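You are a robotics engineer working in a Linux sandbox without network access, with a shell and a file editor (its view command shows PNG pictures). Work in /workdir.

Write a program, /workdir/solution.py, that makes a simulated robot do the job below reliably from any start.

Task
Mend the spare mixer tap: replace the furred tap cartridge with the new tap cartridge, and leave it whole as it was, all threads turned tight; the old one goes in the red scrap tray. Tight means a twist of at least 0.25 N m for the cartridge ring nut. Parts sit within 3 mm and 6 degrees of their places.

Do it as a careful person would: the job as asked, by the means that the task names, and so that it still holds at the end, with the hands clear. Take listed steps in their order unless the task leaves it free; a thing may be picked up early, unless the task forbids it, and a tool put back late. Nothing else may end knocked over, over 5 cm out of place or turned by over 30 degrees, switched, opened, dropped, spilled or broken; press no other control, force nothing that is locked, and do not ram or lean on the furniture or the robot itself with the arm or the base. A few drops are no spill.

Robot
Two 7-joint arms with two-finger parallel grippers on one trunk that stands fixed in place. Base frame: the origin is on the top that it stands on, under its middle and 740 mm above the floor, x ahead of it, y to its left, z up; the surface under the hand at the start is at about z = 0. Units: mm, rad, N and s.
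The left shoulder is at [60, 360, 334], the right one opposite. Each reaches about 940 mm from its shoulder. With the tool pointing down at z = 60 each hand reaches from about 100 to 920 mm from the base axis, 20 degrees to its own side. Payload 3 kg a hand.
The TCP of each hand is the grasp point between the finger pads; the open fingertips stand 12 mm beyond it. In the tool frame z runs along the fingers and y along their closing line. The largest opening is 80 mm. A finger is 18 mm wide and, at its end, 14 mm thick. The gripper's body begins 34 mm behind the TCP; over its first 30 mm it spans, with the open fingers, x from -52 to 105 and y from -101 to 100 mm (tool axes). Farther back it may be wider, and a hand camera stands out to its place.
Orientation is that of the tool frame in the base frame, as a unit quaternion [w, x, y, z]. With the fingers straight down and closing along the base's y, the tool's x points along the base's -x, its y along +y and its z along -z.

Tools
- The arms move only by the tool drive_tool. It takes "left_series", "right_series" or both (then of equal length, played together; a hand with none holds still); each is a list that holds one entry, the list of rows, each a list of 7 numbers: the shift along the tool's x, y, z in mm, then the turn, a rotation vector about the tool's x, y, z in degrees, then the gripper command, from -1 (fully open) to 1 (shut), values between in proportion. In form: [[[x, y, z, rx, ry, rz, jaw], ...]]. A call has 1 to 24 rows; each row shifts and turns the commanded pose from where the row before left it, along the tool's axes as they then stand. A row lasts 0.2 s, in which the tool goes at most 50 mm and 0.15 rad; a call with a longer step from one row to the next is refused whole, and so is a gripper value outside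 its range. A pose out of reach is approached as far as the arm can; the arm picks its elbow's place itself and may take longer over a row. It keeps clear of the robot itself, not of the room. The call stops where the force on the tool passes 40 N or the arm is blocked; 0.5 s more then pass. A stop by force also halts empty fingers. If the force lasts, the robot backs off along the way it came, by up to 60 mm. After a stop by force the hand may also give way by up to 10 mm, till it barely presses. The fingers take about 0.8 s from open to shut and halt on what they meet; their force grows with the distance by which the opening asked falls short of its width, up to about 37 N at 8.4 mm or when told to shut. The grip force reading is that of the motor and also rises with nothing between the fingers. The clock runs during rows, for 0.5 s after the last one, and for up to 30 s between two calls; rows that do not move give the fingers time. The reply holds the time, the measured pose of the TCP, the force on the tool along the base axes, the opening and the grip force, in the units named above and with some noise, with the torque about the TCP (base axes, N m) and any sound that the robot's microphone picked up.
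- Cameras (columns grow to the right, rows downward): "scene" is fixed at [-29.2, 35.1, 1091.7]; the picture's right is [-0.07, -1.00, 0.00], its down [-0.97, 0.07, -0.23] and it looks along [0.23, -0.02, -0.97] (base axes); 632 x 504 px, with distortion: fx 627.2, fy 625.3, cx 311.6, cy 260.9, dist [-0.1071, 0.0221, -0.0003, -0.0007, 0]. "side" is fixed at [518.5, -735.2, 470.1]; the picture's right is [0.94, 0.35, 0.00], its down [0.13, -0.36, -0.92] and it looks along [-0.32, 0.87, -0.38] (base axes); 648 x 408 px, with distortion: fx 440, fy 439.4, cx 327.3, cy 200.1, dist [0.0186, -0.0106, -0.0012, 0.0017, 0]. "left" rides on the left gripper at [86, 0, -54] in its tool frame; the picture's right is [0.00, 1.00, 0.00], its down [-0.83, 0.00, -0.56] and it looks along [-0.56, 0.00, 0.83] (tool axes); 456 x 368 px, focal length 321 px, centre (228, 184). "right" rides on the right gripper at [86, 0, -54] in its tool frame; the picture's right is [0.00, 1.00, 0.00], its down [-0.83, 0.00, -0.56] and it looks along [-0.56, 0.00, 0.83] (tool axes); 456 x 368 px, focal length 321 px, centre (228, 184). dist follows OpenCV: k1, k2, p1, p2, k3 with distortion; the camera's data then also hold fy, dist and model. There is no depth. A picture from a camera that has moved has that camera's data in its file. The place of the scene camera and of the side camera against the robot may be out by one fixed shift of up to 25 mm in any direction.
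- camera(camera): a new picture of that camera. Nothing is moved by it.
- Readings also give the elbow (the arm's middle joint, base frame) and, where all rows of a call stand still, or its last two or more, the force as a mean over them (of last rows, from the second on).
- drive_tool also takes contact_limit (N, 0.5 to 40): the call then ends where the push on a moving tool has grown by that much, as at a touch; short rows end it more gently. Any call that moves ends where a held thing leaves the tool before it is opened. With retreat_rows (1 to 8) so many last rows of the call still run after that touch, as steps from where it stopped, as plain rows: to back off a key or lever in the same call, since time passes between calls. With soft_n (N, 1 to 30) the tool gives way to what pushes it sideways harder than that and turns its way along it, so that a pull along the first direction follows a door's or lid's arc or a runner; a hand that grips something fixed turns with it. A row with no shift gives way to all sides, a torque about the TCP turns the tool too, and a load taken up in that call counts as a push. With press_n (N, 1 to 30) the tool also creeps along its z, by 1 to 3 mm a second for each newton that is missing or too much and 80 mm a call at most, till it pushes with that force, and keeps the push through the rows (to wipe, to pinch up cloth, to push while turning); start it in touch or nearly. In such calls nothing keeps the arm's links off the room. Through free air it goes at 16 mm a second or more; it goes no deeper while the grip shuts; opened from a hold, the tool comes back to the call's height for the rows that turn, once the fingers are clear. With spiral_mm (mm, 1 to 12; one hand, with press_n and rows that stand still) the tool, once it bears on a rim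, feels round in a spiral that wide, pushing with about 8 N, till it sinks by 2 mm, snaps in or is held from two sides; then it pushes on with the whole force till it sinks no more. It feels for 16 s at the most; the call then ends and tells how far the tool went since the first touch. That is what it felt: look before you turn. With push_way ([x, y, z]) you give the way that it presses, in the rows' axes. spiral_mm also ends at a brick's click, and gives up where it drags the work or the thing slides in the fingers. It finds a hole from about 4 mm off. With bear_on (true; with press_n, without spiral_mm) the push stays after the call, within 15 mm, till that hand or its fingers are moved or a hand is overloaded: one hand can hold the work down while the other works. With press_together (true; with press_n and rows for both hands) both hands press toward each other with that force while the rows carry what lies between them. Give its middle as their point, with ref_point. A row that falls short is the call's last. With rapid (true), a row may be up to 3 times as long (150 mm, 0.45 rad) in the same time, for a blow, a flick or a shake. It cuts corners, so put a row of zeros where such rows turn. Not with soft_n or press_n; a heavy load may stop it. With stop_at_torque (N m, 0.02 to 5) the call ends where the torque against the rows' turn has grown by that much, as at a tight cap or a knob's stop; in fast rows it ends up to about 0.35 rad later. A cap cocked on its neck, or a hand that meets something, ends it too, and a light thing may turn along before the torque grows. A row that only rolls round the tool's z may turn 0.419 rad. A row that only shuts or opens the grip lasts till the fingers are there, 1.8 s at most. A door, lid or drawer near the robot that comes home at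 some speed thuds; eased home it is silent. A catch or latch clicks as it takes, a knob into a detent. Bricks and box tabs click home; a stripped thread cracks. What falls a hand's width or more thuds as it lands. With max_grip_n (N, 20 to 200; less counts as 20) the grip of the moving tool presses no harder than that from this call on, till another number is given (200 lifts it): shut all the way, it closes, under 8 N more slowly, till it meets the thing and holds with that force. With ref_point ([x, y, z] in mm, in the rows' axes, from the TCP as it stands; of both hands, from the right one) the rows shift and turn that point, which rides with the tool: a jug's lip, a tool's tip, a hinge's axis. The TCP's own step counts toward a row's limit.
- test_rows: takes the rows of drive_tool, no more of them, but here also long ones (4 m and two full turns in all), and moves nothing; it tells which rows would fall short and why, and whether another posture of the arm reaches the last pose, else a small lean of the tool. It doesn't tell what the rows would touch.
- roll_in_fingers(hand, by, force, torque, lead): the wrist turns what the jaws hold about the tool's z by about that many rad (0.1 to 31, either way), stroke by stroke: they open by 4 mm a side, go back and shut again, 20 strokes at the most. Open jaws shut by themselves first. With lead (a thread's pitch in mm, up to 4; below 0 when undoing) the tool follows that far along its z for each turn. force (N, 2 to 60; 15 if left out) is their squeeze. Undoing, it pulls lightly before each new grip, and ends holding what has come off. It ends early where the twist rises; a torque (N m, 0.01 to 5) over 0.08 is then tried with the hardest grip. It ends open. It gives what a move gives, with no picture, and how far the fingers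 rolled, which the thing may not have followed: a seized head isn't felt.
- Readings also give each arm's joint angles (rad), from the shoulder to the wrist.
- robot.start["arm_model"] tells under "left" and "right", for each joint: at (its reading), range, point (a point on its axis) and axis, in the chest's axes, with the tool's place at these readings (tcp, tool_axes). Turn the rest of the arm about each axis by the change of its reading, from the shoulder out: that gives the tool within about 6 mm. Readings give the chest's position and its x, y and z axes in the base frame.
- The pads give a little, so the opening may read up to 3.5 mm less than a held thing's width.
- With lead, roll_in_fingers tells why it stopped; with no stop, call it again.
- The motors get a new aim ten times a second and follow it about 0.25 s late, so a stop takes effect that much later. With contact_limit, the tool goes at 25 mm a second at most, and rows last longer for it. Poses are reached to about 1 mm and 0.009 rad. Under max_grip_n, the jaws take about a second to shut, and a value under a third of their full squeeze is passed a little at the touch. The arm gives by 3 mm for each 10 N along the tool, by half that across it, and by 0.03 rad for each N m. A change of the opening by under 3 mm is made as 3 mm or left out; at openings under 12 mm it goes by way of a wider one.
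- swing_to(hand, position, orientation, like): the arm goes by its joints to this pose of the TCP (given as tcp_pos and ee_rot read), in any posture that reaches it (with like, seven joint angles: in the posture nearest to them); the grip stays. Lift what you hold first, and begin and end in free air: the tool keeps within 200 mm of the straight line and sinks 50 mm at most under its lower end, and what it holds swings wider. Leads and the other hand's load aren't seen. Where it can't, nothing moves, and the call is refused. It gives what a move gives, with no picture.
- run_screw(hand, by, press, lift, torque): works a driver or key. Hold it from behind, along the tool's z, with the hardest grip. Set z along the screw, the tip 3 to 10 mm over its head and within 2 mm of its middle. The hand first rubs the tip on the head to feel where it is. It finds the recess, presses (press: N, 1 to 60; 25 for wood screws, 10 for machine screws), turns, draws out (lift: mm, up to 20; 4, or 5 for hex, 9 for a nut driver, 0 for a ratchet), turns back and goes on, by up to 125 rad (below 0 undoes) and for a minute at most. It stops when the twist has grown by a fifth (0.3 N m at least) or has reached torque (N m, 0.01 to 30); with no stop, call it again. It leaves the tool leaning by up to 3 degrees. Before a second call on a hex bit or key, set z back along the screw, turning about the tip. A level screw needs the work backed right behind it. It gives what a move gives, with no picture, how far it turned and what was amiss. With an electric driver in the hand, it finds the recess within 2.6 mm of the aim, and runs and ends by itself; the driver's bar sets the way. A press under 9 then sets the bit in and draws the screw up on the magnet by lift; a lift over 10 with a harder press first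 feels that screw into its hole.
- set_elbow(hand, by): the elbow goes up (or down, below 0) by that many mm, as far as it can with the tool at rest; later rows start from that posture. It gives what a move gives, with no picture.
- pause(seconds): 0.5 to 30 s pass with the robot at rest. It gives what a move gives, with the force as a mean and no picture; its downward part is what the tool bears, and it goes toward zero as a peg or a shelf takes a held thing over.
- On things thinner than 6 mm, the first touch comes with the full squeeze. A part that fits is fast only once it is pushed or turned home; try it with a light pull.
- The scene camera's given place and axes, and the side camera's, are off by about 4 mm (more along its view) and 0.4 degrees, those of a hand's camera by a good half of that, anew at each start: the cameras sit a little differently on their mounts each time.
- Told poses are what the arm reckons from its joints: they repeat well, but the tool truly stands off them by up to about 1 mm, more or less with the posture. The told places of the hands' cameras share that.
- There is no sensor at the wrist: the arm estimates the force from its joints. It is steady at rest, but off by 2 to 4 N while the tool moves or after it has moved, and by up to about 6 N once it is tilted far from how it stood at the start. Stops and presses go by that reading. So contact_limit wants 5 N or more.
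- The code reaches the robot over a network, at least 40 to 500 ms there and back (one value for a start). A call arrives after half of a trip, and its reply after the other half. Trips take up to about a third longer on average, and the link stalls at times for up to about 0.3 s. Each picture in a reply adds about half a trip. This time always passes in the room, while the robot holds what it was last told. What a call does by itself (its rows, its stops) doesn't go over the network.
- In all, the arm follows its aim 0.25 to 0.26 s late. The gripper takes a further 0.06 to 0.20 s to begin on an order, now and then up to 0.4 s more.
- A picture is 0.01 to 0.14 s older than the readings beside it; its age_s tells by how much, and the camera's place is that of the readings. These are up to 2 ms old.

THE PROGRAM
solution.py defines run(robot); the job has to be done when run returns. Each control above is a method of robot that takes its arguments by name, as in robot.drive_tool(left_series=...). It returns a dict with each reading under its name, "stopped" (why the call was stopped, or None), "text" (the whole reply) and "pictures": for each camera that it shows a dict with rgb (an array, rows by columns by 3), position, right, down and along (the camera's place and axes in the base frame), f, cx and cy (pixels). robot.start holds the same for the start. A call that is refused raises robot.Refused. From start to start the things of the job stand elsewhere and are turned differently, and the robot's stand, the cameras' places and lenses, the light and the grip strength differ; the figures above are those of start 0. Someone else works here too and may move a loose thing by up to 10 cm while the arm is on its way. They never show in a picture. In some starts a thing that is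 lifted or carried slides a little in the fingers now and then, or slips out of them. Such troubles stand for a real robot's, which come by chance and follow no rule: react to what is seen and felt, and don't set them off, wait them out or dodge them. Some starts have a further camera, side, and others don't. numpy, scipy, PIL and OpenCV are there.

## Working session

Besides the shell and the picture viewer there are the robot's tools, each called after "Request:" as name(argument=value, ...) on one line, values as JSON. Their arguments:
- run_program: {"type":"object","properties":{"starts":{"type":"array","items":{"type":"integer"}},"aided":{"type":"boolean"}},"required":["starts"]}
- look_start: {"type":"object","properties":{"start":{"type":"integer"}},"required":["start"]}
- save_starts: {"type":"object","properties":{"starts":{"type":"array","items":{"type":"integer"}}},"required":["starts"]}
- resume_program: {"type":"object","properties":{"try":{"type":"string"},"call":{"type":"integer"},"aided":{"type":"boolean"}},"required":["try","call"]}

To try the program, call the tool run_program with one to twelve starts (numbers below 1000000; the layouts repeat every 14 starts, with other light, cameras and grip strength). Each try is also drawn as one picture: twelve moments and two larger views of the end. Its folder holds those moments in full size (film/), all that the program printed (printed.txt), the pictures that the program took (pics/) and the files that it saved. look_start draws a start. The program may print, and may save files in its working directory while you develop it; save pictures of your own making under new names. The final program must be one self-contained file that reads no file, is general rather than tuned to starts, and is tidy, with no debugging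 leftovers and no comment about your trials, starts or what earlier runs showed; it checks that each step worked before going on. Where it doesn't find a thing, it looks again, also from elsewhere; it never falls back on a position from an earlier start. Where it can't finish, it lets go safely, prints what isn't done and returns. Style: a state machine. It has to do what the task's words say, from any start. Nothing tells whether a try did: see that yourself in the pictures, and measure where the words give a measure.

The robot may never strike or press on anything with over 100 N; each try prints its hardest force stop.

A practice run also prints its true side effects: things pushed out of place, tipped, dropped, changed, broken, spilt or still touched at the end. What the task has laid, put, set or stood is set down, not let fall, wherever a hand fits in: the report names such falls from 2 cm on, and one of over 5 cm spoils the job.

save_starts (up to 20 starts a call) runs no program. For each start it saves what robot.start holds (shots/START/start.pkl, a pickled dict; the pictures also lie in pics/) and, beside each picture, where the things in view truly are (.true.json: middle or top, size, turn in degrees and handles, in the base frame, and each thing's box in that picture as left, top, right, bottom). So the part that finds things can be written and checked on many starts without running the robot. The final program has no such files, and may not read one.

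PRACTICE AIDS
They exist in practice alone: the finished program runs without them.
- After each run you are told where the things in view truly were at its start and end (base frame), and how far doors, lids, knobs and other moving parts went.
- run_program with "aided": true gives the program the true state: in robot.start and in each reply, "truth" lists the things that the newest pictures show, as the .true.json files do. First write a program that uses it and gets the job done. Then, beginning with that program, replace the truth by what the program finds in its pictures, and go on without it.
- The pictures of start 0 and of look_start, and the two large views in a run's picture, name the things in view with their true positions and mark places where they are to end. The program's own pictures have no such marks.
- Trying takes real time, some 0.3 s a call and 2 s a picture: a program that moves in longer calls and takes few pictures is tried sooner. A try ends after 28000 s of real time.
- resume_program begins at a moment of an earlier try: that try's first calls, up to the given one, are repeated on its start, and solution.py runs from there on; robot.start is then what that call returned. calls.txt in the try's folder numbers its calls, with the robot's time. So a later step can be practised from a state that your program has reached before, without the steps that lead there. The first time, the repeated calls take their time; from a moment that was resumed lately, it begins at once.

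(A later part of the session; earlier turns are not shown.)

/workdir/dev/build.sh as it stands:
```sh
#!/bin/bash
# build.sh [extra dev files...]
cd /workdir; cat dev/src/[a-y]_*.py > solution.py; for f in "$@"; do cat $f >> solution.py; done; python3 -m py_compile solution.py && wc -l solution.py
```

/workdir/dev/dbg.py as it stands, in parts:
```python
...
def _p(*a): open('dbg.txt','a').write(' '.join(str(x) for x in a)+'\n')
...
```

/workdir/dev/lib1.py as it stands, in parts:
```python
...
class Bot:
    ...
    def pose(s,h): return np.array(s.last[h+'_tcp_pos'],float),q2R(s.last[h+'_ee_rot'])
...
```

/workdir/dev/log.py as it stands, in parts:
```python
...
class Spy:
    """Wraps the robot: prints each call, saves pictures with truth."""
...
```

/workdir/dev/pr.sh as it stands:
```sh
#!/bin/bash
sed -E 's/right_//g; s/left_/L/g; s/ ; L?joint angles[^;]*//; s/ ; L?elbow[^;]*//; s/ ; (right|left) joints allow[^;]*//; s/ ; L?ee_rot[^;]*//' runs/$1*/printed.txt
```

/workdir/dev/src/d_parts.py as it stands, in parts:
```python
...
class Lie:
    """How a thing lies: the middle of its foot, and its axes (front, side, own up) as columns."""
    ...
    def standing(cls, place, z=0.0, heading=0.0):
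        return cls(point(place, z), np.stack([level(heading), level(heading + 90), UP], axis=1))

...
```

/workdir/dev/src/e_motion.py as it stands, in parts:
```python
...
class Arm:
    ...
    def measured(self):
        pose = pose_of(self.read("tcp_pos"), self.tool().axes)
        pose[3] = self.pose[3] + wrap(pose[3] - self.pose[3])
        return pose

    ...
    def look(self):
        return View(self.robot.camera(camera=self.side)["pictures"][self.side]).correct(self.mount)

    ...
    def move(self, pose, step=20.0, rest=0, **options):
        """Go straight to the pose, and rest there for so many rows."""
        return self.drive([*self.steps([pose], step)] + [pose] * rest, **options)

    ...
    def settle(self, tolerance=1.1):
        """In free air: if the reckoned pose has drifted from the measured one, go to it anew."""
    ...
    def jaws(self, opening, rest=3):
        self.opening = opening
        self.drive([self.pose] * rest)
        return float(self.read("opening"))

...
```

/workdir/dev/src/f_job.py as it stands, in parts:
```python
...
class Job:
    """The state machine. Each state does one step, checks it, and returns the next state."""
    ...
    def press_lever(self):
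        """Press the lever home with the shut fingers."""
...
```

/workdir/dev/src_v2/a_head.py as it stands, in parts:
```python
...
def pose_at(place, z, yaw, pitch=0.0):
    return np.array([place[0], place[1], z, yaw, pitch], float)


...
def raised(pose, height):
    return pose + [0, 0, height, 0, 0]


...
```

Request:
run_program(starts=[28,29,30,31,32,34,35], aided=true)

```text
start 28: the program ran to its end; ended at 532 s after 294 calls; force stops 0; side effects: none; picture: runs/033_start28/film.png
truly, at the start (base frame, mm): new tap cartridge middle [171.0, -4.0, 34.0], turned -99.0 degrees; cartridge ring nut middle [260.0, 240.0, 96.0], turned -180.0 degrees; mixer lever middle [260.0, 274.0, 129.0], turned -180.0 degrees; scrap dish top [255.0, -260.0, 4.0], turned -90.0 degrees; leaflet middle [572.0, 45.0, 133.0], turned -94.0 degrees; third socket switch middle [809.0, -305.0, 287.0], turned to -7.0 degrees (shut -7.0, open 7.0); hobby tool box lid middle [684.0, 590.0, 167.0], turned to -0.0 degrees (shut 0.0, open 105.0)
truly, at the end (base frame, mm): new tap cartridge middle [260.0, 240.0, 95.0], turned 156.0 degrees; cartridge ring nut middle [260.0, 240.0, 96.0], turned 176.0 degrees; mixer lever middle [260.0, 274.0, 129.0], turned -180.0 degrees; furred tap cartridge middle [244.0, -264.0, 38.0], turned 148.0 degrees; scrap dish top [255.0, -260.0, 4.0], turned -90.0 degrees; fourth socket switch middle [809.0, -335.0, 287.0], turned to 7.0 degrees (shut -7.0, open 7.0); third socket switch middle [809.0, -305.0, 287.0], turned to -7.0 degrees (shut -7.0, open 7.0)
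truly, parts that move: third socket switch turns from -7 (shut) to 7 (open) degrees: -7 at the start, -7 to -7 on the way, -7 at the end; hobby tool box lid turns from 0 (shut) to 105 (open) degrees: -0 at the start, -0 to -0 on the way, -0 at the end; fourth socket switch turns from -7 (shut) to 7 (open) degrees: 7 at the start, 7 to 7 on the way, 7 at the end
The tap has its new cartridge, and the old one is in the scrap tray.

start 29: the program ran to its end; ended at 536 s after 341 calls; force stops 1, the hardest at 40 N; side effects: none; picture: runs/033_start29/film.png
truly, at the start (base frame, mm): new tap cartridge middle [250.0, 476.0, 34.0], turned -90.0 degrees; cartridge ring nut middle [354.0, 339.0, 96.0], turned 135.0 degrees; mixer lever middle [377.0, 363.0, 129.0], turned 135.0 degrees; scrap dish top [162.0, 190.0, 4.0], turned 37.0 degrees; leaflet middle [380.0, 26.0, 133.0], turned -134.0 degrees
truly, at the end (base frame, mm): new tap cartridge middle [353.0, 340.0, 95.0], turned -100.0 degrees; cartridge ring nut middle [354.0, 339.0, 96.0], turned -119.0 degrees; mixer lever middle [378.0, 363.0, 129.0], turned 134.0 degrees; furred tap cartridge middle [141.0, 174.0, 21.0], turned -53.0 degrees; scrap dish top [162.0, 190.0, 4.0], turned 37.0 degrees; leaflet middle [380.0, 26.0, 133.0], turned -134.0 degrees; third socket switch middle [356.0, -434.0, 287.0], turned to -7.0 degrees (shut -7.0, open 7.0); fourth socket switch middle [335.0, -455.0, 287.0], turned to 7.0 degrees (shut -7.0, open 7.0)
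truly, parts that move: third socket switch turns from -7 (shut) to 7 (open) degrees: -7 at the start, -7 to -7 on the way, -7 at the end; fourth socket switch turns from -7 (shut) to 7 (open) degrees: 7 at the start, 7 to 7 on the way, 7 at the end; hobby tool box lid turns from 0 (shut) to 105 (open) degrees: -0 at the start, -0 to -0 on the way, -0 at the end
unscrew: the left arm was stopped: stopped in row 1 (left hand): the force on the tool passed its limit at 40 N (the readings are from after the stop); the commanded pose is now the measured one
The tap has its new cartridge, and the old one is in the scrap tray.

start 30: the program ran to its end; ended at 130 s after 72 calls; force stops 0; side effects: none; picture: runs/033_start30/film.png
truly, at the start (base frame, mm): new tap cartridge middle [336.0, 303.0, 34.0], turned -82.0 degrees; cartridge ring nut middle [210.0, 290.0, 96.0], turned 180.0 degrees; mixer lever middle [210.0, 324.0, 129.0], turned 180.0 degrees; scrap dish top [205.0, -210.0, 4.0], turned -90.0 degrees; leaflet middle [547.0, 103.0, 133.0], turned -82.0 degrees; hobby tool box lid middle [634.0, 640.0, 167.0], turned to -0.0 degrees (shut 0.0, open 105.0); third socket switch middle [758.0, -255.0, 287.0], turned to -7.0 degrees (shut -7.0, open 7.0)
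truly, at the end (base frame, mm): new tap cartridge middle [336.0, 303.0, 34.0], turned -82.0 degrees; cartridge ring nut middle [210.0, 290.0, 96.0], turned 180.0 degrees; mixer lever middle [294.0, 159.0, 16.0], turned 138.0 degrees; furred tap cartridge middle [210.0, 290.0, 95.0], turned 180.0 degrees; scrap dish top [205.0, -210.0, 4.0], turned -90.0 degrees; fourth socket switch middle [758.0, -285.0, 287.0], turned to 7.0 degrees (shut -7.0, open 7.0); third socket switch middle [758.0, -255.0, 287.0], turned to -7.0 degrees (shut -7.0, open 7.0)
truly, parts that move: hobby tool box lid turns from 0 (shut) to 105 (open) degrees: -0 at the start, -0 to -0 on the way, -0 at the end; third socket switch turns from -7 (shut) to 7 (open) degrees: -7 at the start, -7 to -7 on the way, -7 at the end; fourth socket switch turns from -7 (shut) to 7 (open) degrees: 7 at the start, 7 to 7 on the way, 7 at the end
Giving up: the hand cannot get at the ring nut.
Not done: the old cartridge is not in the tray; the new cartridge is not fitted; the ring nut is not fitted; the lever is not fitted

start 31: the program ran to its end; ended at 129 s after 72 calls; force stops 0; side effects: none; picture: runs/033_start31/film.png
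truly, at the start (base frame, mm): new tap cartridge middle [148.0, 132.0, 34.0], turned -26.0 degrees; cartridge ring nut middle [210.0, 290.0, 96.0], turned 180.0 degrees; mixer lever middle [210.0, 324.0, 129.0], turned 180.0 degrees; scrap dish top [205.0, -210.0, 4.0], turned -90.0 degrees; hobby tool box lid middle [634.0, 640.0, 167.0], turned to -0.0 degrees (shut 0.0, open 105.0); leaflet middle [515.0, 194.0, 133.0], turned -78.0 degrees; hobby tool box middle [635.0, 640.0, 62.0], turned -90.0 degrees
truly, at the end (base frame, mm): new tap cartridge middle [148.0, 132.0, 34.0], turned -26.0 degrees; cartridge ring nut middle [210.0, 290.0, 96.0], turned 180.0 degrees; mixer lever middle [300.0, 138.0, 16.0], turned 119.0 degrees; furred tap cartridge middle [210.0, 290.0, 95.0], turned 180.0 degrees; scrap dish top [205.0, -210.0, 4.0], turned -90.0 degrees; fourth socket switch middle [758.0, -285.0, 287.0], turned to 7.0 degrees (shut -7.0, open 7.0); third socket switch middle [758.0, -255.0, 287.0], turned to -7.0 degrees (shut -7.0, open 7.0)
truly, parts that move: hobby tool box lid turns from 0 (shut) to 105 (open) degrees: -0 at the start, -0 to -0 on the way, -0 at the end; third socket switch turns from -7 (shut) to 7 (open) degrees: -7 at the start, -7 to -7 on the way, -7 at the end; fourth socket switch turns from -7 (shut) to 7 (open) degrees: 7 at the start, 7 to 7 on the way, 7 at the end
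Giving up: the hand cannot get at the ring nut.
Not done: the old cartridge is not in the tray; the new cartridge is not fitted; the ring nut is not fitted; the lever is not fitted

start 32: the program ran to its end; ended at 117 s after 71 calls; force stops 0; side effects: none; picture: runs/033_start32/film.png
truly, at the start (base frame, mm): new tap cartridge middle [216.0, 175.0, 34.0], turned -125.0 degrees; cartridge ring nut middle [210.0, 290.0, 96.0], turned 180.0 degrees; mixer lever middle [210.0, 324.0, 129.0], turned 180.0 degrees; scrap dish top [205.0, -210.0, 4.0], turned -90.0 degrees; leaflet middle [576.0, 159.0, 133.0], turned -79.0 degrees; third socket switch middle [758.0, -255.0, 287.0], turned to -7.0 degrees (shut -7.0, open 7.0); hobby tool box lid middle [634.0, 640.0, 167.0], turned to -0.0 degrees (shut 0.0, open 105.0); fourth socket switch middle [758.0, -285.0, 287.0], turned to 7.0 degrees (shut -7.0, open 7.0)
truly, at the end (base frame, mm): new tap cartridge middle [216.0, 175.0, 34.0], turned -125.0 degrees; cartridge ring nut middle [210.0, 290.0, 96.0], turned 180.0 degrees; mixer lever middle [261.0, 82.0, 16.0], turned 158.0 degrees; furred tap cartridge middle [210.0, 290.0, 95.0], turned 180.0 degrees; scrap dish top [205.0, -210.0, 4.0], turned -90.0 degrees; fourth socket switch middle [758.0, -285.0, 287.0], turned to 7.0 degrees (shut -7.0, open 7.0); third socket switch middle [758.0, -255.0, 287.0], turned to -7.0 degrees (shut -7.0, open 7.0)
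truly, parts that move: third socket switch turns from -7 (shut) to 7 (open) degrees: -7 at the start, -7 to -7 on the way, -7 at the end; hobby tool box lid turns from 0 (shut) to 105 (open) degrees: -0 at the start, -0 to -0 on the way, -0 at the end; fourth socket switch turns from -7 (shut) to 7 (open) degrees: 7 at the start, 7 to 7 on the way, 7 at the end
Giving up: the hand cannot get at the ring nut.
Not done: the old cartridge is not in the tray; the new cartridge is not fitted; the ring nut is not fitted; the lever is not fitted

start 34: the program ran to its end; ended at 542 s after 299 calls; force stops 0; side effects: none; picture: runs/033_start34/film.png
truly, at the start (base frame, mm): new tap cartridge middle [193.0, -54.0, 34.0], turned -52.0 degrees; cartridge ring nut middle [260.0, 140.0, 96.0], turned 180.0 degrees; mixer lever middle [260.0, 174.0, 129.0], turned 180.0 degrees; scrap dish top [255.0, -360.0, 4.0], turned -90.0 degrees; hobby tool box lid middle [684.0, 490.0, 167.0], turned to -0.0 degrees (shut 0.0, open 105.0); leaflet middle [564.0, 36.0, 133.0], turned -98.0 degrees; hobby tool box middle [685.0, 490.0, 62.0], turned -90.0 degrees
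truly, at the end (base frame, mm): new tap cartridge middle [259.0, 140.0, 95.0], turned -112.0 degrees; cartridge ring nut middle [260.0, 140.0, 97.0], turned -75.0 degrees; mixer lever middle [260.0, 174.0, 129.0], turned -180.0 degrees; furred tap cartridge middle [244.0, -360.0, 38.0], turned 113.0 degrees; scrap dish top [255.0, -360.0, 4.0], turned -90.0 degrees
truly, parts that move: hobby tool box lid turns from 0 (shut) to 105 (open) degrees: -0 at the start, -0 to -0 on the way, -0 at the end; fourth socket switch turns from -7 (shut) to 7 (open) degrees: 7 at the start, 7 to 7 on the way, 7 at the end
The tap has its new cartridge, and the old one is in the scrap tray.

start 35: the program ran to its end; ended at 716 s after 389 calls; force stops 0; side effects: none; picture: runs/033_start35/film.png
truly, at the start (base frame, mm): new tap cartridge middle [103.0, 79.0, 34.0], turned 28.0 degrees; cartridge ring nut middle [260.0, 140.0, 96.0], turned -180.0 degrees; mixer lever middle [260.0, 174.0, 129.0], turned -180.0 degrees; scrap dish top [255.0, -360.0, 4.0], turned -90.0 degrees; leaflet middle [553.0, -47.0, 133.0], turned -87.0 degrees; third socket switch middle [809.0, -405.0, 287.0], turned to -7.0 degrees (shut -7.0, open 7.0); fourth socket switch middle [809.0, -435.0, 287.0], turned to 7.0 degrees (shut -7.0, open 7.0); hobby tool box lid middle [684.0, 490.0, 167.0], turned to -0.0 degrees (shut 0.0, open 105.0)
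truly, at the end (base frame, mm): new tap cartridge middle [259.0, 140.0, 95.0], turned 68.0 degrees; cartridge ring nut middle [260.0, 140.0, 96.0], turned -31.0 degrees; mixer lever middle [259.0, 174.0, 126.0], turned -179.0 degrees; furred tap cartridge middle [245.0, -364.0, 38.0], turned 113.0 degrees; scrap dish top [255.0, -360.0, 4.0], turned -90.0 degrees; fourth socket switch middle [809.0, -435.0, 287.0], turned to 7.0 degrees (shut -7.0, open 7.0); third socket switch middle [809.0, -405.0, 287.0], turned to -7.0 degrees (shut -7.0, open 7.0)
truly, parts that move: third socket switch turns from -7 (shut) to 7 (open) degrees: -7 at the start, -7 to -7 on the way, -7 at the end; fourth socket switch turns from -7 (shut) to 7 (open) degrees: 7 at the start, 7 to 7 on the way, 7 at the end; hobby tool box lid turns from 0 (shut) to 105 (open) degrees: -0 at the start, -0 to -0 on the way, -0 at the end
park: the part has slipped
Looking for the ring nut.
Looking for the new cartridge.
fetch: the part has slipped
Looking for the new cartridge.
The tap has its new cartridge, and the old one is in the scrap tray.
```

```bash
cd /workdir; c() { grep -v -E '^  [0-9]+ (drive|pic|set_e|swing|test)' runs/$1/dbg.txt | cut -c1-150; }; c 033_start35; tail -42 runs/033_start35/dbg.txt | cut -c1-200; echo; sed -n '/PARK/,$p' runs/033_start30/dbg.txt | cut -c1-200
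```

```text
0 t0 SURVEY  
18 t57 MEASURE_TAP  right
39 t90 FETCH lever right
    43 see_again True lever [260.2 139.3 113.5] h-270 t0 share 0.47
    45 see_again True lever [260.4 139.1 113.5] h-270 t0 share 0.36
    49 see_held  [-0.4 -1.  14.8] up -0.0 share 0.32
49 t109 PARK lever right
    53 see_held  [-0.4 -1.4 14.7] up -0.0 share 0.16
59 t129 UNSCREW ring nut right
    118 see_held  [-0.1  0.6 13.3] up -0.3 share 0.08
118 t247 PARK ring nut right
121 t256 RECOVER ring nut right
124 t262 SEARCH ring nut right
    130 guesses  [([428.0, 266.0, 0.0], 0, 0.46)] share 0.06
    134 confirm  ring nut [428.2 266.2   0. ] h-2 t0 share 0.45
134 t276 FETCH old cartridge right
    139 see_again True old cartridge [260.1 139.   61. ] h89 t0 share 0.43
    142 see_again True old cartridge [260.2 139.3  61. ] h86 t0 share 0.42
    146 see_held  [-0.6 -0.6 51.2] up -0.0 share 0.41
146 t297 SCRAP old cartridge right
    152 see_held  [-1.7 -1.6 50.6] up -0.3 share 0.48
    159 shows_in_tray True  share 0.48
159 t317 FETCH new cartridge right
    163 see_again True new cartridge [103.2  78.6   0. ] h-0 t0 share 0.54
    166 see_again False new cartridge [103.2  78.6   0. ] h-0 t0 share 0.02
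167 t331 SEARCH new cartridge right
    171 guesses  [([10.0, 86.0, 0.0], 0, 0.35)] share 0.05
    175 confirm  new cartridge [ 9.7 86.5  0. ] h1 t0 share 0.35
175 t344 FETCH new cartridge right
    179 see_again True new cartridge [ 9.8 86.9  0. ] h1 t0 share 0.52
    181 see_again True new cartridge [10.2 86.6 -0. ] h1 t0 share 0.50
    186 see_held  [-30.4  -0.6  43.8] up -35.2 share 0.11
186 t361 MOUNT new cartridge right
186 t361 PARK new cartridge right
    190 see_held  [-30.5  -1.   43.8] up -35.2 share 0.32
196 t380 FETCH new cartridge right
    201 see_again True new cartridge [200.3  -9.8   0. ] h1 t0 share 0.52
    204 see_again True new cartridge [200.5 -10.1   0. ] h1 t0 share 0.60
207 t398 RECOVER new cartridge right
210 t404 SEARCH new cartridge right
    214 guesses  [([198.0, -10.0, 0.0], 0, 0.5)] share 0.11
    218 confirm  new cartridge [198.4  -9.3   0. ] h5 t0 share 0.50
218 t416 FETCH new cartridge right
    223 see_again True new cartridge [199.   -9.2   0. ] h5 t0 share 0.51
    227 see_again True new cartridge [198.9  -9.4   0. ] h5 t0 share 0.58
    232 see_held  [ 0.2 -0.8 51. ] up 0.4 share 0.28
232 t441 MOUNT new cartridge right
    237 see_held  [ 0.4 -0.5 51.4] up 0.8 share 0.46
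    237 see_tap  [ 0.3  0.1 -0.4] share 0.40
    245 press False  
    252 see_tap  [ 0.3  0.  -0.2] share 0.54
    252 check_seat True  share 0.47
252 t470 FETCH ring nut right
    257 see_again True ring nut [428.7 266.    0. ] h-1 t0 share 0.50
    259 see_again True ring nut [428.3 265.1   0. ] h-2 t0 share 0.42
    263 see_held  [-0.1 -1.3 13.3] up 0.3 share 0.06
263 t488 MOUNT ring nut right
    269 see_held  [-0.1  0.  12.7] up 0.3 share 0.11
    269 see_tap  [-0.1  0.1 -0. ] share 0.41
    276 press False  
    282 see_tap  [-0.3 -0.   0.1] share 0.41
    282 check_seat True  share 0.22
282 t518 TIGHTEN ring nut right
  334 roll_ r t634 [260.2 141.   97.2] 92.8 0.2 F[-1.4 -0.2  0.9] Mz-0.1 o73.7 g0 q3 0.4 the twist at the wrist rose to the torque asked for ['fingers
    334 roll True  
    340 see_tap  [-0.1  0.   0.2] share 0.48
    340 check_seat True  share 0.22
340 t640 FETCH lever right
    344 see_again True lever [308.4 -34.    0. ] h51 t0 share 0.51
    347 see_again True lever [308.2 -34.5   0. ] h51 t0 share 0.56
    351 see_held  [ 0.5 -0.8 14.6] up 0.1 share 0.16
351 t658 MOUNT lever right
    355 see_held  [ 0.5 -0.6 14.4] up 0.1 share 0.07
    355 see_tap  [ 0.1 -0.2  0.3] share 0.47
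    361 see_held  [ 0.5 -0.4 14.5] up 0.1 share 0.25
    361 see_tap  [ 0.1 -0.1 -0.1] share 0.47
    366 see_held  [ 0.5 -0.4 14.3] up 0.1 share 0.05
    366 see_tap  [0.2 0.2 0. ] share 0.47
    371 see_held  [ 0.5 -0.5 14.1] up 0.1 share 0.05
    371 see_tap  [-0.   0.3  0.1] share 0.48
    379 press True  
    385 see_tap  [-0.4 -0.   0.6] share 0.43
    385 check_seat True  share 0.26
385 t707 INSPECT  right
    389 shows_in_tray True  share 0.26
  358 drive r t668 [259.5 139.8 148.4] 89.8 0.2 F[-1.6  0.5 -0.7] Mz-0.1 o42.2 g35 q3 0.5  
  359 drive r t670 [259.5 139.5 140.1] 89.8 0.2 F[-2.  -1.4  2.2] Mz-0.12 o42.2 g35 q3 0.5 stopped in row 6 (right hand): the force on the tool changed 
  360 drive r t671 [259.6 139.3 164.1] 89.8 0.2 F[ 0.  -0.6 -1. ] Mz-0.14 o42.2 g35 q3 0.5  
  361 pic right ['mount', 'g'] new ta [259, 140, 95] 68 0 | cartri [260, 140, 96] -31 0 | mixer  [259, 174, 165] -179 0
    361 see_held  [ 0.5 -0.4 14.5] up 0.1 share 0.25
    361 see_tap  [ 0.1 -0.1 -0.1] share 0.47
  362 drive r t674 [260.  139.1 149.9] 89.8 0.2 F[-1.1  1.2 -0. ] Mz-0.25 o42.2 g35 q3 0.5  
  363 drive r t675 [260.1 140.  148.8] 89.4 -0.1 F[-0.3  1.   0.4] Mz-0.26 o42.2 g34 q3 0.5  
  364 drive r t677 [259.9 139.9 140.5] 89.4 -0.2 F[-2.1 -0.4  1.6] Mz-0.18 o42.2 g35 q3 0.5 stopped in row 6 (right hand): the force on the tool changed 
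  365 drive r t678 [260.  139.9 163.9] 89.4 -0.2 F[-2.4  0.4 -0.1] Mz-0.19 o42.2 g35 q3 0.5  
  366 pic right ['mount', 'g'] new ta [259, 140, 95] 68 0 | cartri [260, 140, 96] -31 0 | mixer  [259, 175, 165] -179 1
    366 see_held  [ 0.5 -0.4 14.3] up 0.1 share 0.05
    366 see_tap  [0.2 0.2 0. ] share 0.47
  367 drive r t680 [260.3 142.1 149.5] 89.8 0.1 F[-0.9  0.2  0.2] Mz0.01 o42.2 g35 q3 0.5  
  368 drive r t682 [260.  141.5 148.8] 89.8 0.1 F[-1.5  1.1  0.2] Mz0.0 o42.2 g35 q3 0.5  
  369 drive r t684 [259.8 141.7 142.4] 89.8 0.1 F[-2.4 -0.7  2.5] Mz-0.04 o42.2 g35 q3 0.5 stopped in row 5 (right hand): the force on the tool changed 
  370 drive r t685 [259.6 141.1 163.5] 89.8 0.1 F[-2.6  1.1 -0.8] Mz-0.06 o42.2 g35 q3 0.5  
  371 pic right ['mount', 'g'] new ta [259, 140, 95] 68 0 | cartri [260, 140, 96] -31 0 | mixer  [259, 176, 165] -179 0
    371 see_held  [ 0.5 -0.5 14.1] up 0.1 share 0.05
    371 see_tap  [-0.   0.3  0.1] share 0.48
  372 drive r t687 [260.4 137.9 148.9] 89.4 0.1 F[-2.2  0.3 -0.2] Mz-0.11 o42.2 g36 q3 0.5  
  373 drive r t689 [259.5 138.5 148.8] 89.8 0.2 F[-0.9  1.  -0.1] Mz-0.14 o42.2 g36 q3 0.5  
  374 drive r t690 [259.5 138.5 148.5] 89.8 0.2 F[-1.   1.   0.4] Mz-0.14 o42.2 g35 q3 0.5  
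  375 drive r t692 [260.  138.9 129.2] 89.8 0.2 F[-1.   1.   2.1] Mz-0.06 o42.2 g35 q3 0.5 stopped in row 9 (right hand): the force on the tool changed 
  376 drive r t694 [259.9 139.2 129. ] 89.8 0.2 F[-2.8 -2.9 11.4] Mz-0.06 o42.2 g35 q3 0.5  
  377 drive r t696 [259.8 139.4 128.7] 89.8 0.3 F[-4.1 -6.  18.9] Mz-0.03 o42.2 g35 q3 0.5  
  378 drive r t698 [259.9 139.1 127.9] 89.8 0.4 F[ -5.7 -10.   27.2] Mz-0.07 o42.2 g35 q3 0.5  ['heard: snap']
  379 drive r t700 [259.9 139.1 127.9] 89.8 0.4 F[-1.7 -0.1  2.6] Mz-0.04 o42.2 g35 q3 0.5  
    379 press True  
  380 drive r t702 [259.9 139.1 127.9] 89.8 0.4 F[-1.5  0.4  2. ] Mz-0.06 o50.9 g0 q3 0.5  ['heard: pop']
  381 drive r t703 [259.9 139.1 127.9] 89.8 0.4 F[-1.6  0.3  2.2] Mz-0.08 o68.0 g0 q3 0.5  
  382 drive r t704 [259.8 138.5 163.1] 89.8 0.4 F[-1.8  0.3  1.4] Mz-0.07 o68.0 g0 q3 0.5  
  383 drive r t706 [259.1 138.8 193.3] 89.8 0.4 F[-0.8  0.   1. ] Mz-0.15 o68.0 g0 q3 0.5  
  384 drive r t707 [260.1 138.  192.3] 89.8 0.4 F[-1.5 -0.1  1.4] Mz-0.1 o68.0 g0 q3 0.5  
  385 pic right ['check_seat', 'g'] new ta [259, 140, 95] 68 0 | cartri [260, 140, 96] -31 0 | mixer  [259, 174, 126] -179 6
    385 see_tap  [-0.4 -0.   0.6] share 0.43
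    385 check_seat True  share 0.26
385 t707 INSPECT  right
  387 drive r t714 [ 453.7 -502.2  433.5] -19.8 0.5 F[-1.7  1.6  1.4] Mz-0.09 o68.0 g0 q3 -0.1  
  388 swing r t715 [ 454.7 -502.6  430.2] -20.0 -0.1 F[-2.3  0.9  2.1] Mz-0.16 o68.0 g0 q3 -0.0  
  389 pic scene ['inspect', 'g'] new ta [259, 140, 95] 68 0 | cartri [260, 140, 96] -31 0 | mixer  [259, 174, 126] -179 6 | furred [245, -364, 38] 113 0
    389 shows_in_tray True  share 0.26

52 t103 PARK lever right
  54 drive r t108 [271.8 134.5 157.6] 59.9 -0.2 F[-1.6  0.5 -1.2] Mz-0.05 o41.2 g43 q3 -0.1  
  55 drive r t110 [272.2 134.8  55.7] 60.0 -0.1 F[-1.   0.4 -0.8] Mz0.12 o41.2 g43 q3 -0.1  
  56 drive r t111 [271.3 134.2  54.5] 60.0 -0.1 F[-2.2  0.2 -1.1] Mz0.15 o41.2 g43 q3 -0.1  
  57 pic right ['set_down', 'park'] new ta [336, 303, 34] -82 0 | cartri [210, 290, 96] 180 0 | mixer  [294, 159, 56] 138 0
    57 see_held  [ 0.  -0.5 14.6] up -0.1 share 0.11
  58 drive r t115 [271.3 134.5  14.2] 60.0 -0.0 F[-1.7  0.5  0.3] Mz0.08 o41.2 g43 q3 -0.1 stopped in row 12 (right hand): the force on the tool change 
  59 drive r t116 [271.3 134.5  14.2] 60.0 -0.0 F[-1.4  0.8 -0.1] Mz0.08 o41.2 g43 q3 -0.1  
  60 drive r t117 [271.3 134.5  14.1] 60.0 -0.0 F[-1.5  0.8 -0.1] Mz0.08 o50.1 g0 q3 -0.1  
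  61 drive r t118 [271.3 134.4  14.1] 60.0 -0.0 F[-1.5  0.8 -0.2] Mz0.08 o67.2 g0 q3 -0.1  
  62 drive r t120 [271.3 134.2  49.2] 60.0 -0.0 F[0.4 0.4 0.7] Mz-0.02 o67.2 g0 q3 -0.1  
  63 drive r t121 [271.2 134.5 105.3] 60.0 -0.0 F[-1.5 -0.5  0.4] Mz-0.1 o67.2 g0 q3 -0.1  
63 t121 UNSCREW ring nut right
  64 drive r t122 [271.2 134.5 105.2] 60.0 -0.0 F[-1.5 -0.4  0.3] Mz-0.09 o74.3 g0 q3 -0.1  
  65 test short ["row 11 (row 11: the arm would meet the robot's body; short by 20.0 mm and 0.0 rad; no clear posture reaches the last pose from here; it does with th
  66 test short ["row 11 (row 11: the arm would meet the robot's body; short by 20.0 mm and 0.0 rad; no clear posture reaches the last pose from here; it does with th
  67 test short ["row 11 (row 11: the arm would meet the robot's body; short by 20.0 mm and 0.0 rad; no clear posture reaches the last pose from here; it does with th
  68 test short ["row 11 (row 11: the arm would meet the robot's body; short by 20.0 mm and 0.0 rad; no clear posture reaches the last pose from here; it does with th
  69 test short ["row 11 (row 11: the arm would meet the robot's body; short by 20.0 mm and 0.0 rad; no clear posture reaches the last pose from here; it does with th
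69 t122 GIVE_UP ring nut right
  71 drive r t128 [ 480.6 -360.1  429.3] -0.1 -0.3 F[-0.2  1.3  0.5] Mz0.07 o74.3 g0 q3 -0.5  
  72 swing r t130 [ 480.3 -359.9  430.2] 0.0 -0.1 F[-0.7  0.9  0.4] Mz0.13 o74.3 g0 q3 0.0  
```

```bash
cd /workdir; grep -B14 -A12 'passed its' runs/033_start29/dbg.txt | cut -c1-200
```

```text
(no output)
```

```bash
cd /workdir; for s in 033_start28 033_start29 033_start34; do echo == $s; sed -n '/MOUNT lever/,/INSPECT/p' runs/$s/dbg.txt | cut -c1-170; done; grep -B12 -A10 'RECOVER' runs/033_start29/dbg.txt | cut -c1-170
```

```text
== 033_start28
274 t504 MOUNT lever right
  276 drive r t506 [319.4  73.3 163.6] 51.8 -0.1 F[-0.7 -1.9 -2.2] Mz-0.32 o42.0 g29 q3 -0.2  
  277 drive r t508 [259.6 240.  163.8] 90.0 -0.2 F[-0.5 -2.6  0. ] Mz-0.23 o42.0 g29 q3 -0.0  
  278 pic right ['mount', 'g'] new ta [260, 240, 95] 156 0 | cartri [260, 240, 97] 176 0 | mixer  [259, 273, 165] -180 0
    278 see_held  [-0.1 -1.3 14.5] up 0.1 share 0.25
    278 see_tap  [ 0.2  0.5 -0.3] share 0.46
  279 drive r t510 [258.9 240.5 148.9] 90.5 -0.2 F[ 1.4 -0.8 -1.3] Mz-0.18 o42.0 g29 q3 -0.0  
  280 drive r t511 [259.7 241.3 148.6] 90.0 -0.2 F[-1.   0.2 -1.1] Mz-0.2 o42.0 g29 q3 -0.0  
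  281 drive r t513 [259.8 240.8 129.3] 90.0 -0.2 F[-0.2  0.2  0.6] Mz-0.05 o42.0 g30 q3 -0.0 stopped in row 9 (right hand): the force on the tool changed 
  282 drive r t515 [260.  241.  129.1] 90.0 0.1 F[-1.4 -3.3  8.6] Mz-0.04 o42.0 g29 q3 -0.0  
  283 drive r t516 [260.  241.1 129. ] 90.0 0.1 F[-2.6 -6.7 14.8] Mz-0.02 o42.0 g29 q3 -0.0  
  284 drive r t518 [259.7 240.4 127.7] 90.0 0.2 F[ -4.6 -12.9  21.6] Mz-0.22 o42.0 g29 q3 -0.0  ['heard: snap']
  285 drive r t520 [259.7 240.3 127.7] 90.0 0.2 F[-1.  -1.6  4. ] Mz-0.23 o42.0 g29 q3 -0.0  
    285 press True  
  286 drive r t521 [259.7 240.3 127.7] 90.0 0.2 F[-0.3  1.3 -0.3] Mz-0.23 o51.0 g0 q3 -0.0  
  287 drive r t522 [259.7 240.3 127.6] 90.0 0.2 F[-0.4  1.4 -0.3] Mz-0.23 o68.0 g0 q3 -0.0  
  288 drive r t524 [260.  240.9 160.1] 90.0 -0.3 F[-1.4 -0.2 -1.1] Mz-0.15 o68.0 g0 q3 -0.0  
  289 drive r t525 [259.6 240.8 190.6] 90.0 -0.3 F[-0.4 -1.8 -0.4] Mz-0.32 o68.0 g0 q3 -0.0  
  290 pic right ['check_seat', 'g'] new ta [260, 240, 95] 156 0 | cartri [260, 240, 96] 176 0 | mixer  [260, 274, 129] -180 0
    290 see_tap  [-0.2  0.  -0.3] share 0.50
    290 check_seat True  share 0.39
290 t525 INSPECT  right
== 033_start29
320 t508 MOUNT lever left
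  322 drive l t511 [571.2 361.1 163.2] -0.5 -0.3 F[ 0.6  0.7 -1.2] Mz-0.08 o41.3 g30 q3 0.6  ['stops so far: 1, the hardest at 40 N']
  323 drive l t513 [352.8 339.  163.3] 33.4 -0.1 F[ 0.8  0.6 -1.5] Mz0.03 o41.3 g30 q3 0.6  ['stops so far: 1, the hardest at 40 N']
  324 set_e l t514 [352.6 339.3 163.3] 33.4 -0.2 F[ 0.9  0.5 -1.6] Mz0.02 o41.3 g30 q3 0.6  ['left hand out of reach, approached as far as the arm can: row 1', 'stops so 
  325 pic left ['mount', 'g'] new ta [353, 340, 95] -100 0 | cartri [354, 339, 97] -119 0 | mixer  [377, 364, 165] 135 0
    325 see_held  [-0.4  1.  14. ] up -0.2 share -0.04
    325 see_tap  [-0.1  0.2  1.1] share 0.44
  326 drive l t516 [352.7 339.3 148.9] 33.4 -0.2 F[-0.1 -0.2 -0.7] Mz0.08 o41.3 g29 q3 0.6  ['stops so far: 1, the hardest at 40 N']
  327 drive l t517 [352.6 339.5 147.6] 33.4 -0.2 F[-0.1 -0.2 -0.6] Mz0.07 o41.3 g30 q3 0.6  ['stops so far: 1, the hardest at 40 N']
  328 drive l t518 [353.5 339.1 148.2] 32.8 -0.2 F[-0.5 -0.6 -0.6] Mz0.01 o41.3 g30 q3 0.6  ['stops so far: 1, the hardest at 40 N']
  329 drive l t520 [353.  339.3 128.9] 32.8 -0.2 F[0.3 0.  0.5] Mz0.02 o41.3 g30 q3 0.6 stopped in row 9 (left hand): the force on the tool changed  ['stops so far: 1, th
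  330 drive l t522 [353.1 339.2 128.6] 32.8 -0.1 F[-5.1  0.2 13.7] Mz0.03 o41.3 g30 q3 0.7  ['stops so far: 1, the hardest at 40 N']
  331 drive l t523 [352.8 338.7 128.1] 32.8 0.0 F[-8.3  1.  24.1] Mz0.05 o41.3 g30 q3 0.7  ['heard: snap', 'stops so far: 1, the hardest at 40 N']
  332 drive l t525 [352.8 338.7 128.1] 32.8 -0.1 F[ 3.8  0.5 -7.6] Mz0.02 o41.3 g30 q3 0.7  ['stops so far: 1, the hardest at 40 N']
    332 press True  
  333 drive l t527 [352.8 338.7 128. ] 32.8 -0.1 F[0.7 0.2 1.2] Mz0.02 o50.3 g0 q3 0.7  ['stops so far: 1, the hardest at 40 N']
  334 drive l t528 [352.8 338.7 128. ] 32.8 -0.1 F[0.7 0.2 1.1] Mz0.02 o67.1 g0 q3 0.7  ['stops so far: 1, the hardest at 40 N']
  335 drive l t529 [352.7 338.8 165.7] 32.8 0.0 F[-1.2  1.2  0. ] Mz0.03 o67.1 g0 q3 0.6  ['stops so far: 1, the hardest at 40 N']
  336 drive l t530 [353.  338.8 195.7] 32.7 -0.1 F[-0.1 -0.8 -0.3] Mz-0.07 o67.1 g0 q3 0.6  ['stops so far: 1, the hardest at 40 N']
  337 pic left ['check_seat', 'g'] new ta [353, 340, 95] -100 0 | cartri [354, 339, 96] -119 0 | mixer  [378, 363, 129] 134 0
    337 see_tap  [-0.  -0.4  0.2] share 0.48
    337 check_seat True  share 0.41
337 t530 INSPECT  left
== 033_start34
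276 t508 MOUNT lever right
  278 drive r t510 [380.4 326.5 164.3] 91.0 -0.3 F[ 2.5 -0.8 -1.2] Mz-0.01 o42.0 g38 q3 0.2  
  279 drive r t513 [258.7 140.2 165.6] 90.0 -0.6 F[ 2.4  1.2 -1.4] Mz-0.02 o42.0 g37 q3 0.2  
  280 drive r t514 [259.9 140.2 164. ] 90.0 -0.6 F[ 2.4 -0.5 -1.8] Mz0.0 o42.0 g37 q3 0.2  
  281 pic right ['mount', 'g'] new ta [259, 140, 95] -112 0 | cartri [260, 140, 97] -75 0 | mixer  [259, 174, 165] -180 0
    281 see_held  [-0.2  0.  15.1] up -0.2 share 0.08
    281 see_tap  [-0.1  0.2 -0.2] share 0.49
  282 drive r t516 [259.8 140.5 149. ] 90.0 -0.6 F[ 2.1  1.3 -0.4] Mz0.06 o42.0 g37 q3 0.2  
  283 drive r t517 [260.3 139.2 149.4] 89.5 0.1 F[2.4 1.2 0.3] Mz-0.09 o42.0 g37 q3 0.2  
  284 drive r t518 [260.2 139.1 148.4] 90.0 -0.2 F[ 3.   0.5 -1.3] Mz-0.1 o42.0 g37 q3 0.2  
  285 drive r t521 [260.  139.7 129.7] 90.1 -0.2 F[ 2.5 -0.4  5.3] Mz0.04 o42.0 g37 q3 0.2 stopped in row 10 (right hand): the force on the tool change 
  286 drive r t523 [260.  139.8 129.6] 90.1 -0.1 F[ 1.9 -1.9  9.7] Mz0.04 o42.0 g37 q3 0.2  
  287 drive r t524 [259.8 139.9 129.5] 90.1 -0.1 F[ 0.7 -4.7 16.7] Mz0.04 o42.0 g37 q3 0.2  
  288 drive r t526 [260.1 139.7 128.1] 90.0 0.0 F[ -1.6 -10.1  26.2] Mz0.05 o42.0 g37 q3 0.2  ['heard: snap']
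  289 drive r t528 [260.1 139.7 128.1] 90.0 0.0 F[2.4 1.  0.7] Mz0.04 o42.0 g37 q3 0.2  
    289 press True  
  290 drive r t529 [260.1 139.7 128. ] 90.0 0.0 F[2.5 0.9 0.4] Mz0.05 o51.0 g0 q3 0.2  
  291 drive r t531 [260.1 139.7 128. ] 90.0 0.0 F[2.5 0.9 0.4] Mz0.05 o68.0 g0 q3 0.2  
  292 drive r t532 [259.9 139.7 162.7] 90.2 -0.0 F[1.3 1.5 0.6] Mz-0.16 o68.0 g0 q3 0.2  
  293 drive r t533 [260.3 139.8 193. ] 90.0 0.0 F[1.3 0.7 1. ] Mz-0.25 o68.0 g0 q3 0.3  
  294 drive r t534 [259.4 139.2 191.3] 90.0 0.0 F[ 1.6  0.3 -1.1] Mz-0.12 o68.0 g0 q3 0.3  
  295 pic right ['check_seat', 'g'] new ta [259, 140, 95] -112 0 | cartri [260, 140, 97] -75 0 | mixer  [260, 174, 129] -180 0
    295 see_tap  [-0.1  0.1 -0.2] share 0.51
    295 check_seat True  share 0.39
295 t534 INSPECT  right
58 t83 UNSCREW ring nut left
  59 drive l t84 [571.9 361.5 105.1] 0.0 -0.1 F[0.2 0.9 0.9] Mz-0.01 o74.1 g0 q3 0.5  
  61 drive l t86 [571.7 361.2 162.3] 0.1 -0.1 F[-0.6  1.   0.4] Mz0.06 o74.1 g0 q3 0.5  
  62 drive l t89 [352.4 340.7 161.7] -109.1 0.2 F[1.7 0.8 0.8] Mz-0.05 o74.1 g0 q3 0.5  
  63 set_e l t90 [352.9 340.6 161.9] -109.0 0.2 F[2.2 0.8 0.7] Mz-0.04 o74.1 g0 q3 0.5  
  64 drive l t94 [353.3 340.4  97.6] -109.0 0.2 F[ 1.  -0.7  2.4] Mz0.01 o74.1 g0 q3 0.8  
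  65 drive l t96 [354.1 340.1  97.9] -109.1 -0.0 F[ 3.7 -1.4  2.3] Mz-0.07 o49.1 g30 q3 0.8  
  66 drive l t99 [352.6 339.   97.8] 11.3 -0.0 F[-7.6 -3.9 13.6] Mz-0.04 o49.5 g30 q3 1.2  
  67 drive l t100 [352.6 339.   97.6] 11.1 0.1 F[-2.6 -3.6  8.2] Mz-0.09 o49.5 g30 q3 1.2  
  68 drive l t101 [352.6 338.9  97.5] 10.9 0.0 F[-2.4  1.1  2.1] Mz0.0 o66.3 g0 q3 1.2  
  69 drive l t103 [352.4 340.1  97.5] -109.4 0.0 F[-0.2  0.2  1.3] Mz0.01 o66.3 g0 q3 0.8  
  70 drive l t104 [353.9 340.   97.7] -109.1 -0.1 F[ 0.7 -0.2  1.2] Mz0.02 o49.1 g30 q3 0.8 stopped in row 1 (left hand): the force on the tool passed i ['stops so far: 1
70 t104 RECOVER ring nut left
  71 drive l t105 [353.9 340.   97.6] -109.1 0.1 F[0.6 0.1 0.3] Mz0.03 o49.1 g30 q3 0.8  ['stops so far: 1, the hardest at 40 N']
  72 drive l t107 [353.8 340.   97.6] -109.1 0.1 F[0.4 0.1 0.3] Mz0.02 o65.1 g0 q3 0.8  ['stops so far: 1, the hardest at 40 N']
  73 drive l t109 [353.6 339.8 158.1] -109.1 0.1 F[-0.7  0.  -0.6] Mz-0.06 o65.1 g0 q3 0.7  ['stops so far: 1, the hardest at 40 N']
73 t109 UNSCREW ring nut left
  74 drive l t111 [353.6 339.8 158. ] -109.1 0.1 F[-0.6 -0.1 -0.5] Mz-0.06 o74.5 g0 q3 0.7  ['stops so far: 1, the hardest at 40 N']
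  76 drive l t112 [352.3 339.9 162.9] -109.1 0.1 F[ 0.3 -0.6 -0.1] Mz-0.16 o74.5 g0 q3 0.7  ['stops so far: 1, the hardest at 40 N']
  77 set_e l t113 [352.3 339.9 162.8] -109.1 0.1 F[ 0.4 -0.6 -0.2] Mz-0.15 o74.5 g0 q3 0.7  ['left hand out of reach, approached as far as the arm can: row 1', 'stops so 
  78 drive l t116 [353.  339.9  99.1] -109.1 0.1 F[1.1 0.  2.9] Mz-0.03 o74.5 g0 q3 0.8  ['stops so far: 1, the hardest at 40 N']
  79 drive l t118 [352.7 340.   97.3] -108.6 -0.0 F[1.4 0.5 1.9] Mz-0.16 o74.5 g0 q3 0.8  ['stops so far: 1, the hardest at 40 N']
  80 drive l t120 [353.8 339.5  97.6] -108.6 -0.1 F[ 3.3 -0.2  1.6] Mz-0.08 o49.1 g30 q3 0.8  ['stops so far: 1, the hardest at 40 N']
```

```bash
cd /workdir; grep -n -E 'pop|snap' runs/*/printed.txt runs/*/dbg.txt | cut -c1-210 | tail -60 | sed 's/drive//; s/runs.//; s/printed.txt//'
```

```text
003_start0/:12:  -> None | t: 13.8 ; right_tcp_pos: [259.9, 239.8, 135.7] ; right_ee_rot: [-0.002, 0.709, -0.705, 0.002] ; right_wrist_force: [0.6, -0.2, -0.4] ; right_mean force: [0.61, -0.07, 
010_start0/:101:move           t322.8 p[259.7 240.5 127.7] e[-0.3  0.5 11.7] r[ 0.57 -0.24 -0.08] F[-2.71, -13.68, 25.39] M[-0.03, 0.55, 0.03] o42.0 g37.5  ['heard: snap']
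019_start14/:41:  46  r t56 [260.5 239.6 153.9] 90.0 0.0 F[-2.2 -1.6 -1.9] Mz-0.41 o41.4 g33 q3 0.1  ['heard: pop']
020_start14/:3:  3  r t57 [260.2 240.  133.5] 90.0 0.2 F[-2.9 -0.7 -1. ] Mz-0.27 o41.8 g33 q3 0.1  ['heard: pop']
022_start15/:35:  41  r t78 [353.7 339.  155.1] 45.0 0.1 F[-1.5  0.1 -3.5] Mz-0.07 o41.9 g39 q3 0.1  ['heard: pop']
023_start15/:39:  47  r t82 [354.5 338.7 155. ] 45.0 -0.0 F[-1.6 -1.1 -1.4] Mz-0.06 o41.9 g39 q3 -0.1  ['heard: pop']
032_start33/dbg.txt:41:  47  r t99 [259.  237.5 157.4] 78.1 0.2 F[ 1.3 -1.7 -3.1] Mz0.1 o41.3 g44 q3 0.1  ['heard: pop']
032_start33/dbg.txt:631:  545  r t893 [260.4 237.6 127.3] 89.8 -0.6 F[ -1.7 -10.6  19.1] Mz0.25 o42.0 g45 q3 0.0  ['heard: snap']
033_start28/dbg.txt:42:  48  r t99 [261.2 240.3 156.9] 78.8 0.0 F[-2.3 -0.3 -2.8] Mz-0.32 o41.2 g29 q3 0.1  ['heard: pop']
033_start28/dbg.txt:311:  284  r t518 [259.7 240.4 127.7] 90.0 0.2 F[ -4.6 -12.9  21.6] Mz-0.22 o42.0 g29 q3 -0.0  ['heard: snap']
033_start29/dbg.txt:38:  44  l t58 [352.6 339.2 127.8] 33.6 -0.3 F[-0.4 -3.6  2.8] Mz0.06 o41.3 g30 q3 0.7  ['heard: pop']
033_start29/dbg.txt:365:  331  l t523 [352.8 338.7 128.1] 32.8 0.0 F[-8.3  1.  24.1] Mz0.05 o41.3 g30 q3 0.7  ['heard: snap', 'stops so far: 1, the hardest at 40 N']
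033_start30/dbg.txt:45:  51  r t103 [210.7 290.7 157.6] 101.8 -0.2 F[-2.4  0.5 -1.2] Mz0.02 o41.2 g43 q3 0.1  ['heard: pop']
033_start31/dbg.txt:46:  52  r t103 [210.  290.4 157.4] 101.7 -0.2 F[-0.3  0.4 -2.3] Mz-0.11 o41.1 g34 q3 0.2  ['heard: pop']
033_start32/dbg.txt:44:  50  r t91 [210.3 289.4 157.6] 102.3 0.0 F[-0.4 -0.6 -3.5] Mz-0.15 o41.2 g32 q3 0.0  ['heard: pop']
033_start34/dbg.txt:42:  48  r t105 [260.3 140.1 157.6] 78.4 -0.5 F[ 1.6  1.8 -0.2] Mz-0.1 o41.2 g37 q3 0.5  ['heard: pop']
033_start34/dbg.txt:315:  288  r t526 [260.1 139.7 128.1] 90.0 0.0 F[ -1.6 -10.1  26.2] Mz0.05 o42.0 g37 q3 0.2  ['heard: snap']
033_start35/dbg.txt:42:  48  r t109 [260.3 138.8 157.9] 78.6 -0.0 F[-1.1  0.3  0.2] Mz-0.15 o41.0 g34 q3 0.5  ['heard: pop']
033_start35/dbg.txt:424:  378  r t698 [259.9 139.1 127.9] 89.8 0.4 F[ -5.7 -10.   27.2] Mz-0.07 o42.2 g35 q3 0.5  ['heard: snap']
033_start35/dbg.txt:427:  380  r t702 [259.9 139.1 127.9] 89.8 0.4 F[-1.5  0.4  2. ] Mz-0.06 o50.9 g0 q3 0.5  ['heard: pop']
```

```bash
cd /workdir; cat > dev/x3.py <<'E'

def run(robot):
    r=Spy(robot); job=Job(r); arm=job.arm=job.worker=job.arms[1]; job.tap=Lie.standing((259.9,139.6),0,90)
    z=arm.pose[2]
    if z>180:      # drooping lever
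        arm.opening=68
        job.press_lever(); arm.move(raised(arm.pose,20),rest=2); arm.look()
    elif z>140:    # spiral
        arm.opening=0
        for off in ((0,0),(2.5,0),(0,2.5),(-2,-2),(0,-3.5)):
            arm.move(pose_at(np.array([259.7,139.5])+off,148,90),rest=2); arm.settle(.5)
            arm.move(raised(arm.pose,-21),step=3,rest=2,contact_limit=8)
            if arm.measured()[2]>133:
                rep=r.drive_tool(right_series=[[[0,0,0,0,0,0,1]]*3],press_n=12,spiral_mm=4); arm.reply=rep; _p(rep['stopped'],rep['text'][-400:]); arm.pose=arm.measured()
            arm.move(raised(arm.pose,163-arm.pose[2]),step=8,rest=2); arm.look()
    else:
        arm.opening=0; arm.pose=raised(arm.pose,-27/2.3)
        arm.move(raised(arm.pose,6),step=2,rest=2)
        arm.jaws(46); arm.jaws(68); arm.move(raised(arm.pose,60),rest=2); arm.look()
E
dev/build.sh dev/log.py dev/dbg.py dev/x3.py
```

```text
1739 solution.py
```

Request:
resume_program(try="033_start35", call=358, aided=true)

```text
start 35: the program ran to its end; ended at 724 s after 31 calls; force stops 0; side effects: mixer lever is still touched; picture: runs/034_start35/film.png
truly, at the start (base frame, mm): new tap cartridge middle [103.0, 79.0, 34.0], turned 28.0 degrees; cartridge ring nut middle [260.0, 140.0, 96.0], turned -180.0 degrees; mixer lever middle [260.0, 174.0, 129.0], turned -180.0 degrees; scrap dish top [255.0, -360.0, 4.0], turned -90.0 degrees; leaflet middle [553.0, -47.0, 133.0], turned -87.0 degrees; third socket switch middle [809.0, -405.0, 287.0], turned to -7.0 degrees (shut -7.0, open 7.0); fourth socket switch middle [809.0, -435.0, 287.0], turned to 7.0 degrees (shut -7.0, open 7.0); hobby tool box lid middle [684.0, 490.0, 167.0], turned to -0.0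 degrees (shut 0.0, open 105.0)
truly, at the end (base frame, mm): new tap cartridge middle [259.0, 140.0, 95.0], turned 68.0 degrees; cartridge ring nut middle [260.0, 140.0, 96.0], turned -31.0 degrees; mixer lever middle [258.0, 173.0, 164.0], turned -179.0 degrees; furred tap cartridge middle [245.0, -364.0, 38.0], turned 113.0 degrees; scrap dish top [255.0, -360.0, 4.0], turned -90.0 degrees; leaflet middle [553.0, -47.0, 133.0], turned -87.0 degrees
truly, parts that move: third socket switch turns from -7 (shut) to 7 (open) degrees: -7 at the start, -7 to -7 on the way, -7 at the end; fourth socket switch turns from -7 (shut) to 7 (open) degrees: 7 at the start, 7 to 7 on the way, 7 at the end; hobby tool box lid turns from 0 (shut) to 105 (open) degrees: -0 at the start, -0 to -0 on the way, -0 at the end
```

Request:
resume_program(try="033_start35", call=378, aided=true)

```text
start 35: the program ran to its end; ended at 707 s after 5 calls; force stops 0; side effects: none; picture: runs/035_start35/film.png
truly, at the start (base frame, mm): new tap cartridge middle [103.0, 79.0, 34.0], turned 28.0 degrees; cartridge ring nut middle [260.0, 140.0, 96.0], turned -180.0 degrees; mixer lever middle [260.0, 174.0, 129.0], turned -180.0 degrees; scrap dish top [255.0, -360.0, 4.0], turned -90.0 degrees; leaflet middle [553.0, -47.0, 133.0], turned -87.0 degrees; third socket switch middle [809.0, -405.0, 287.0], turned to -7.0 degrees (shut -7.0, open 7.0); fourth socket switch middle [809.0, -435.0, 287.0], turned to 7.0 degrees (shut -7.0, open 7.0); hobby tool box lid middle [684.0, 490.0, 167.0], turned to -0.0 degrees (shut 0.0, open 105.0)
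truly, at the end (base frame, mm): new tap cartridge middle [259.0, 140.0, 95.0], turned 68.0 degrees; cartridge ring nut middle [260.0, 140.0, 96.0], turned -31.0 degrees; mixer lever middle [259.0, 174.0, 126.0], turned -179.0 degrees; furred tap cartridge middle [245.0, -364.0, 38.0], turned 113.0 degrees; scrap dish top [255.0, -360.0, 4.0], turned -90.0 degrees; leaflet middle [553.0, -47.0, 133.0], turned -87.0 degrees
truly, parts that move: third socket switch turns from -7 (shut) to 7 (open) degrees: -7 at the start, -7 to -7 on the way, -7 at the end; fourth socket switch turns from -7 (shut) to 7 (open) degrees: 7 at the start, 7 to 7 on the way, 7 at the end; hobby tool box lid turns from 0 (shut) to 105 (open) degrees: -0 at the start, -0 to -0 on the way, -0 at the end
```

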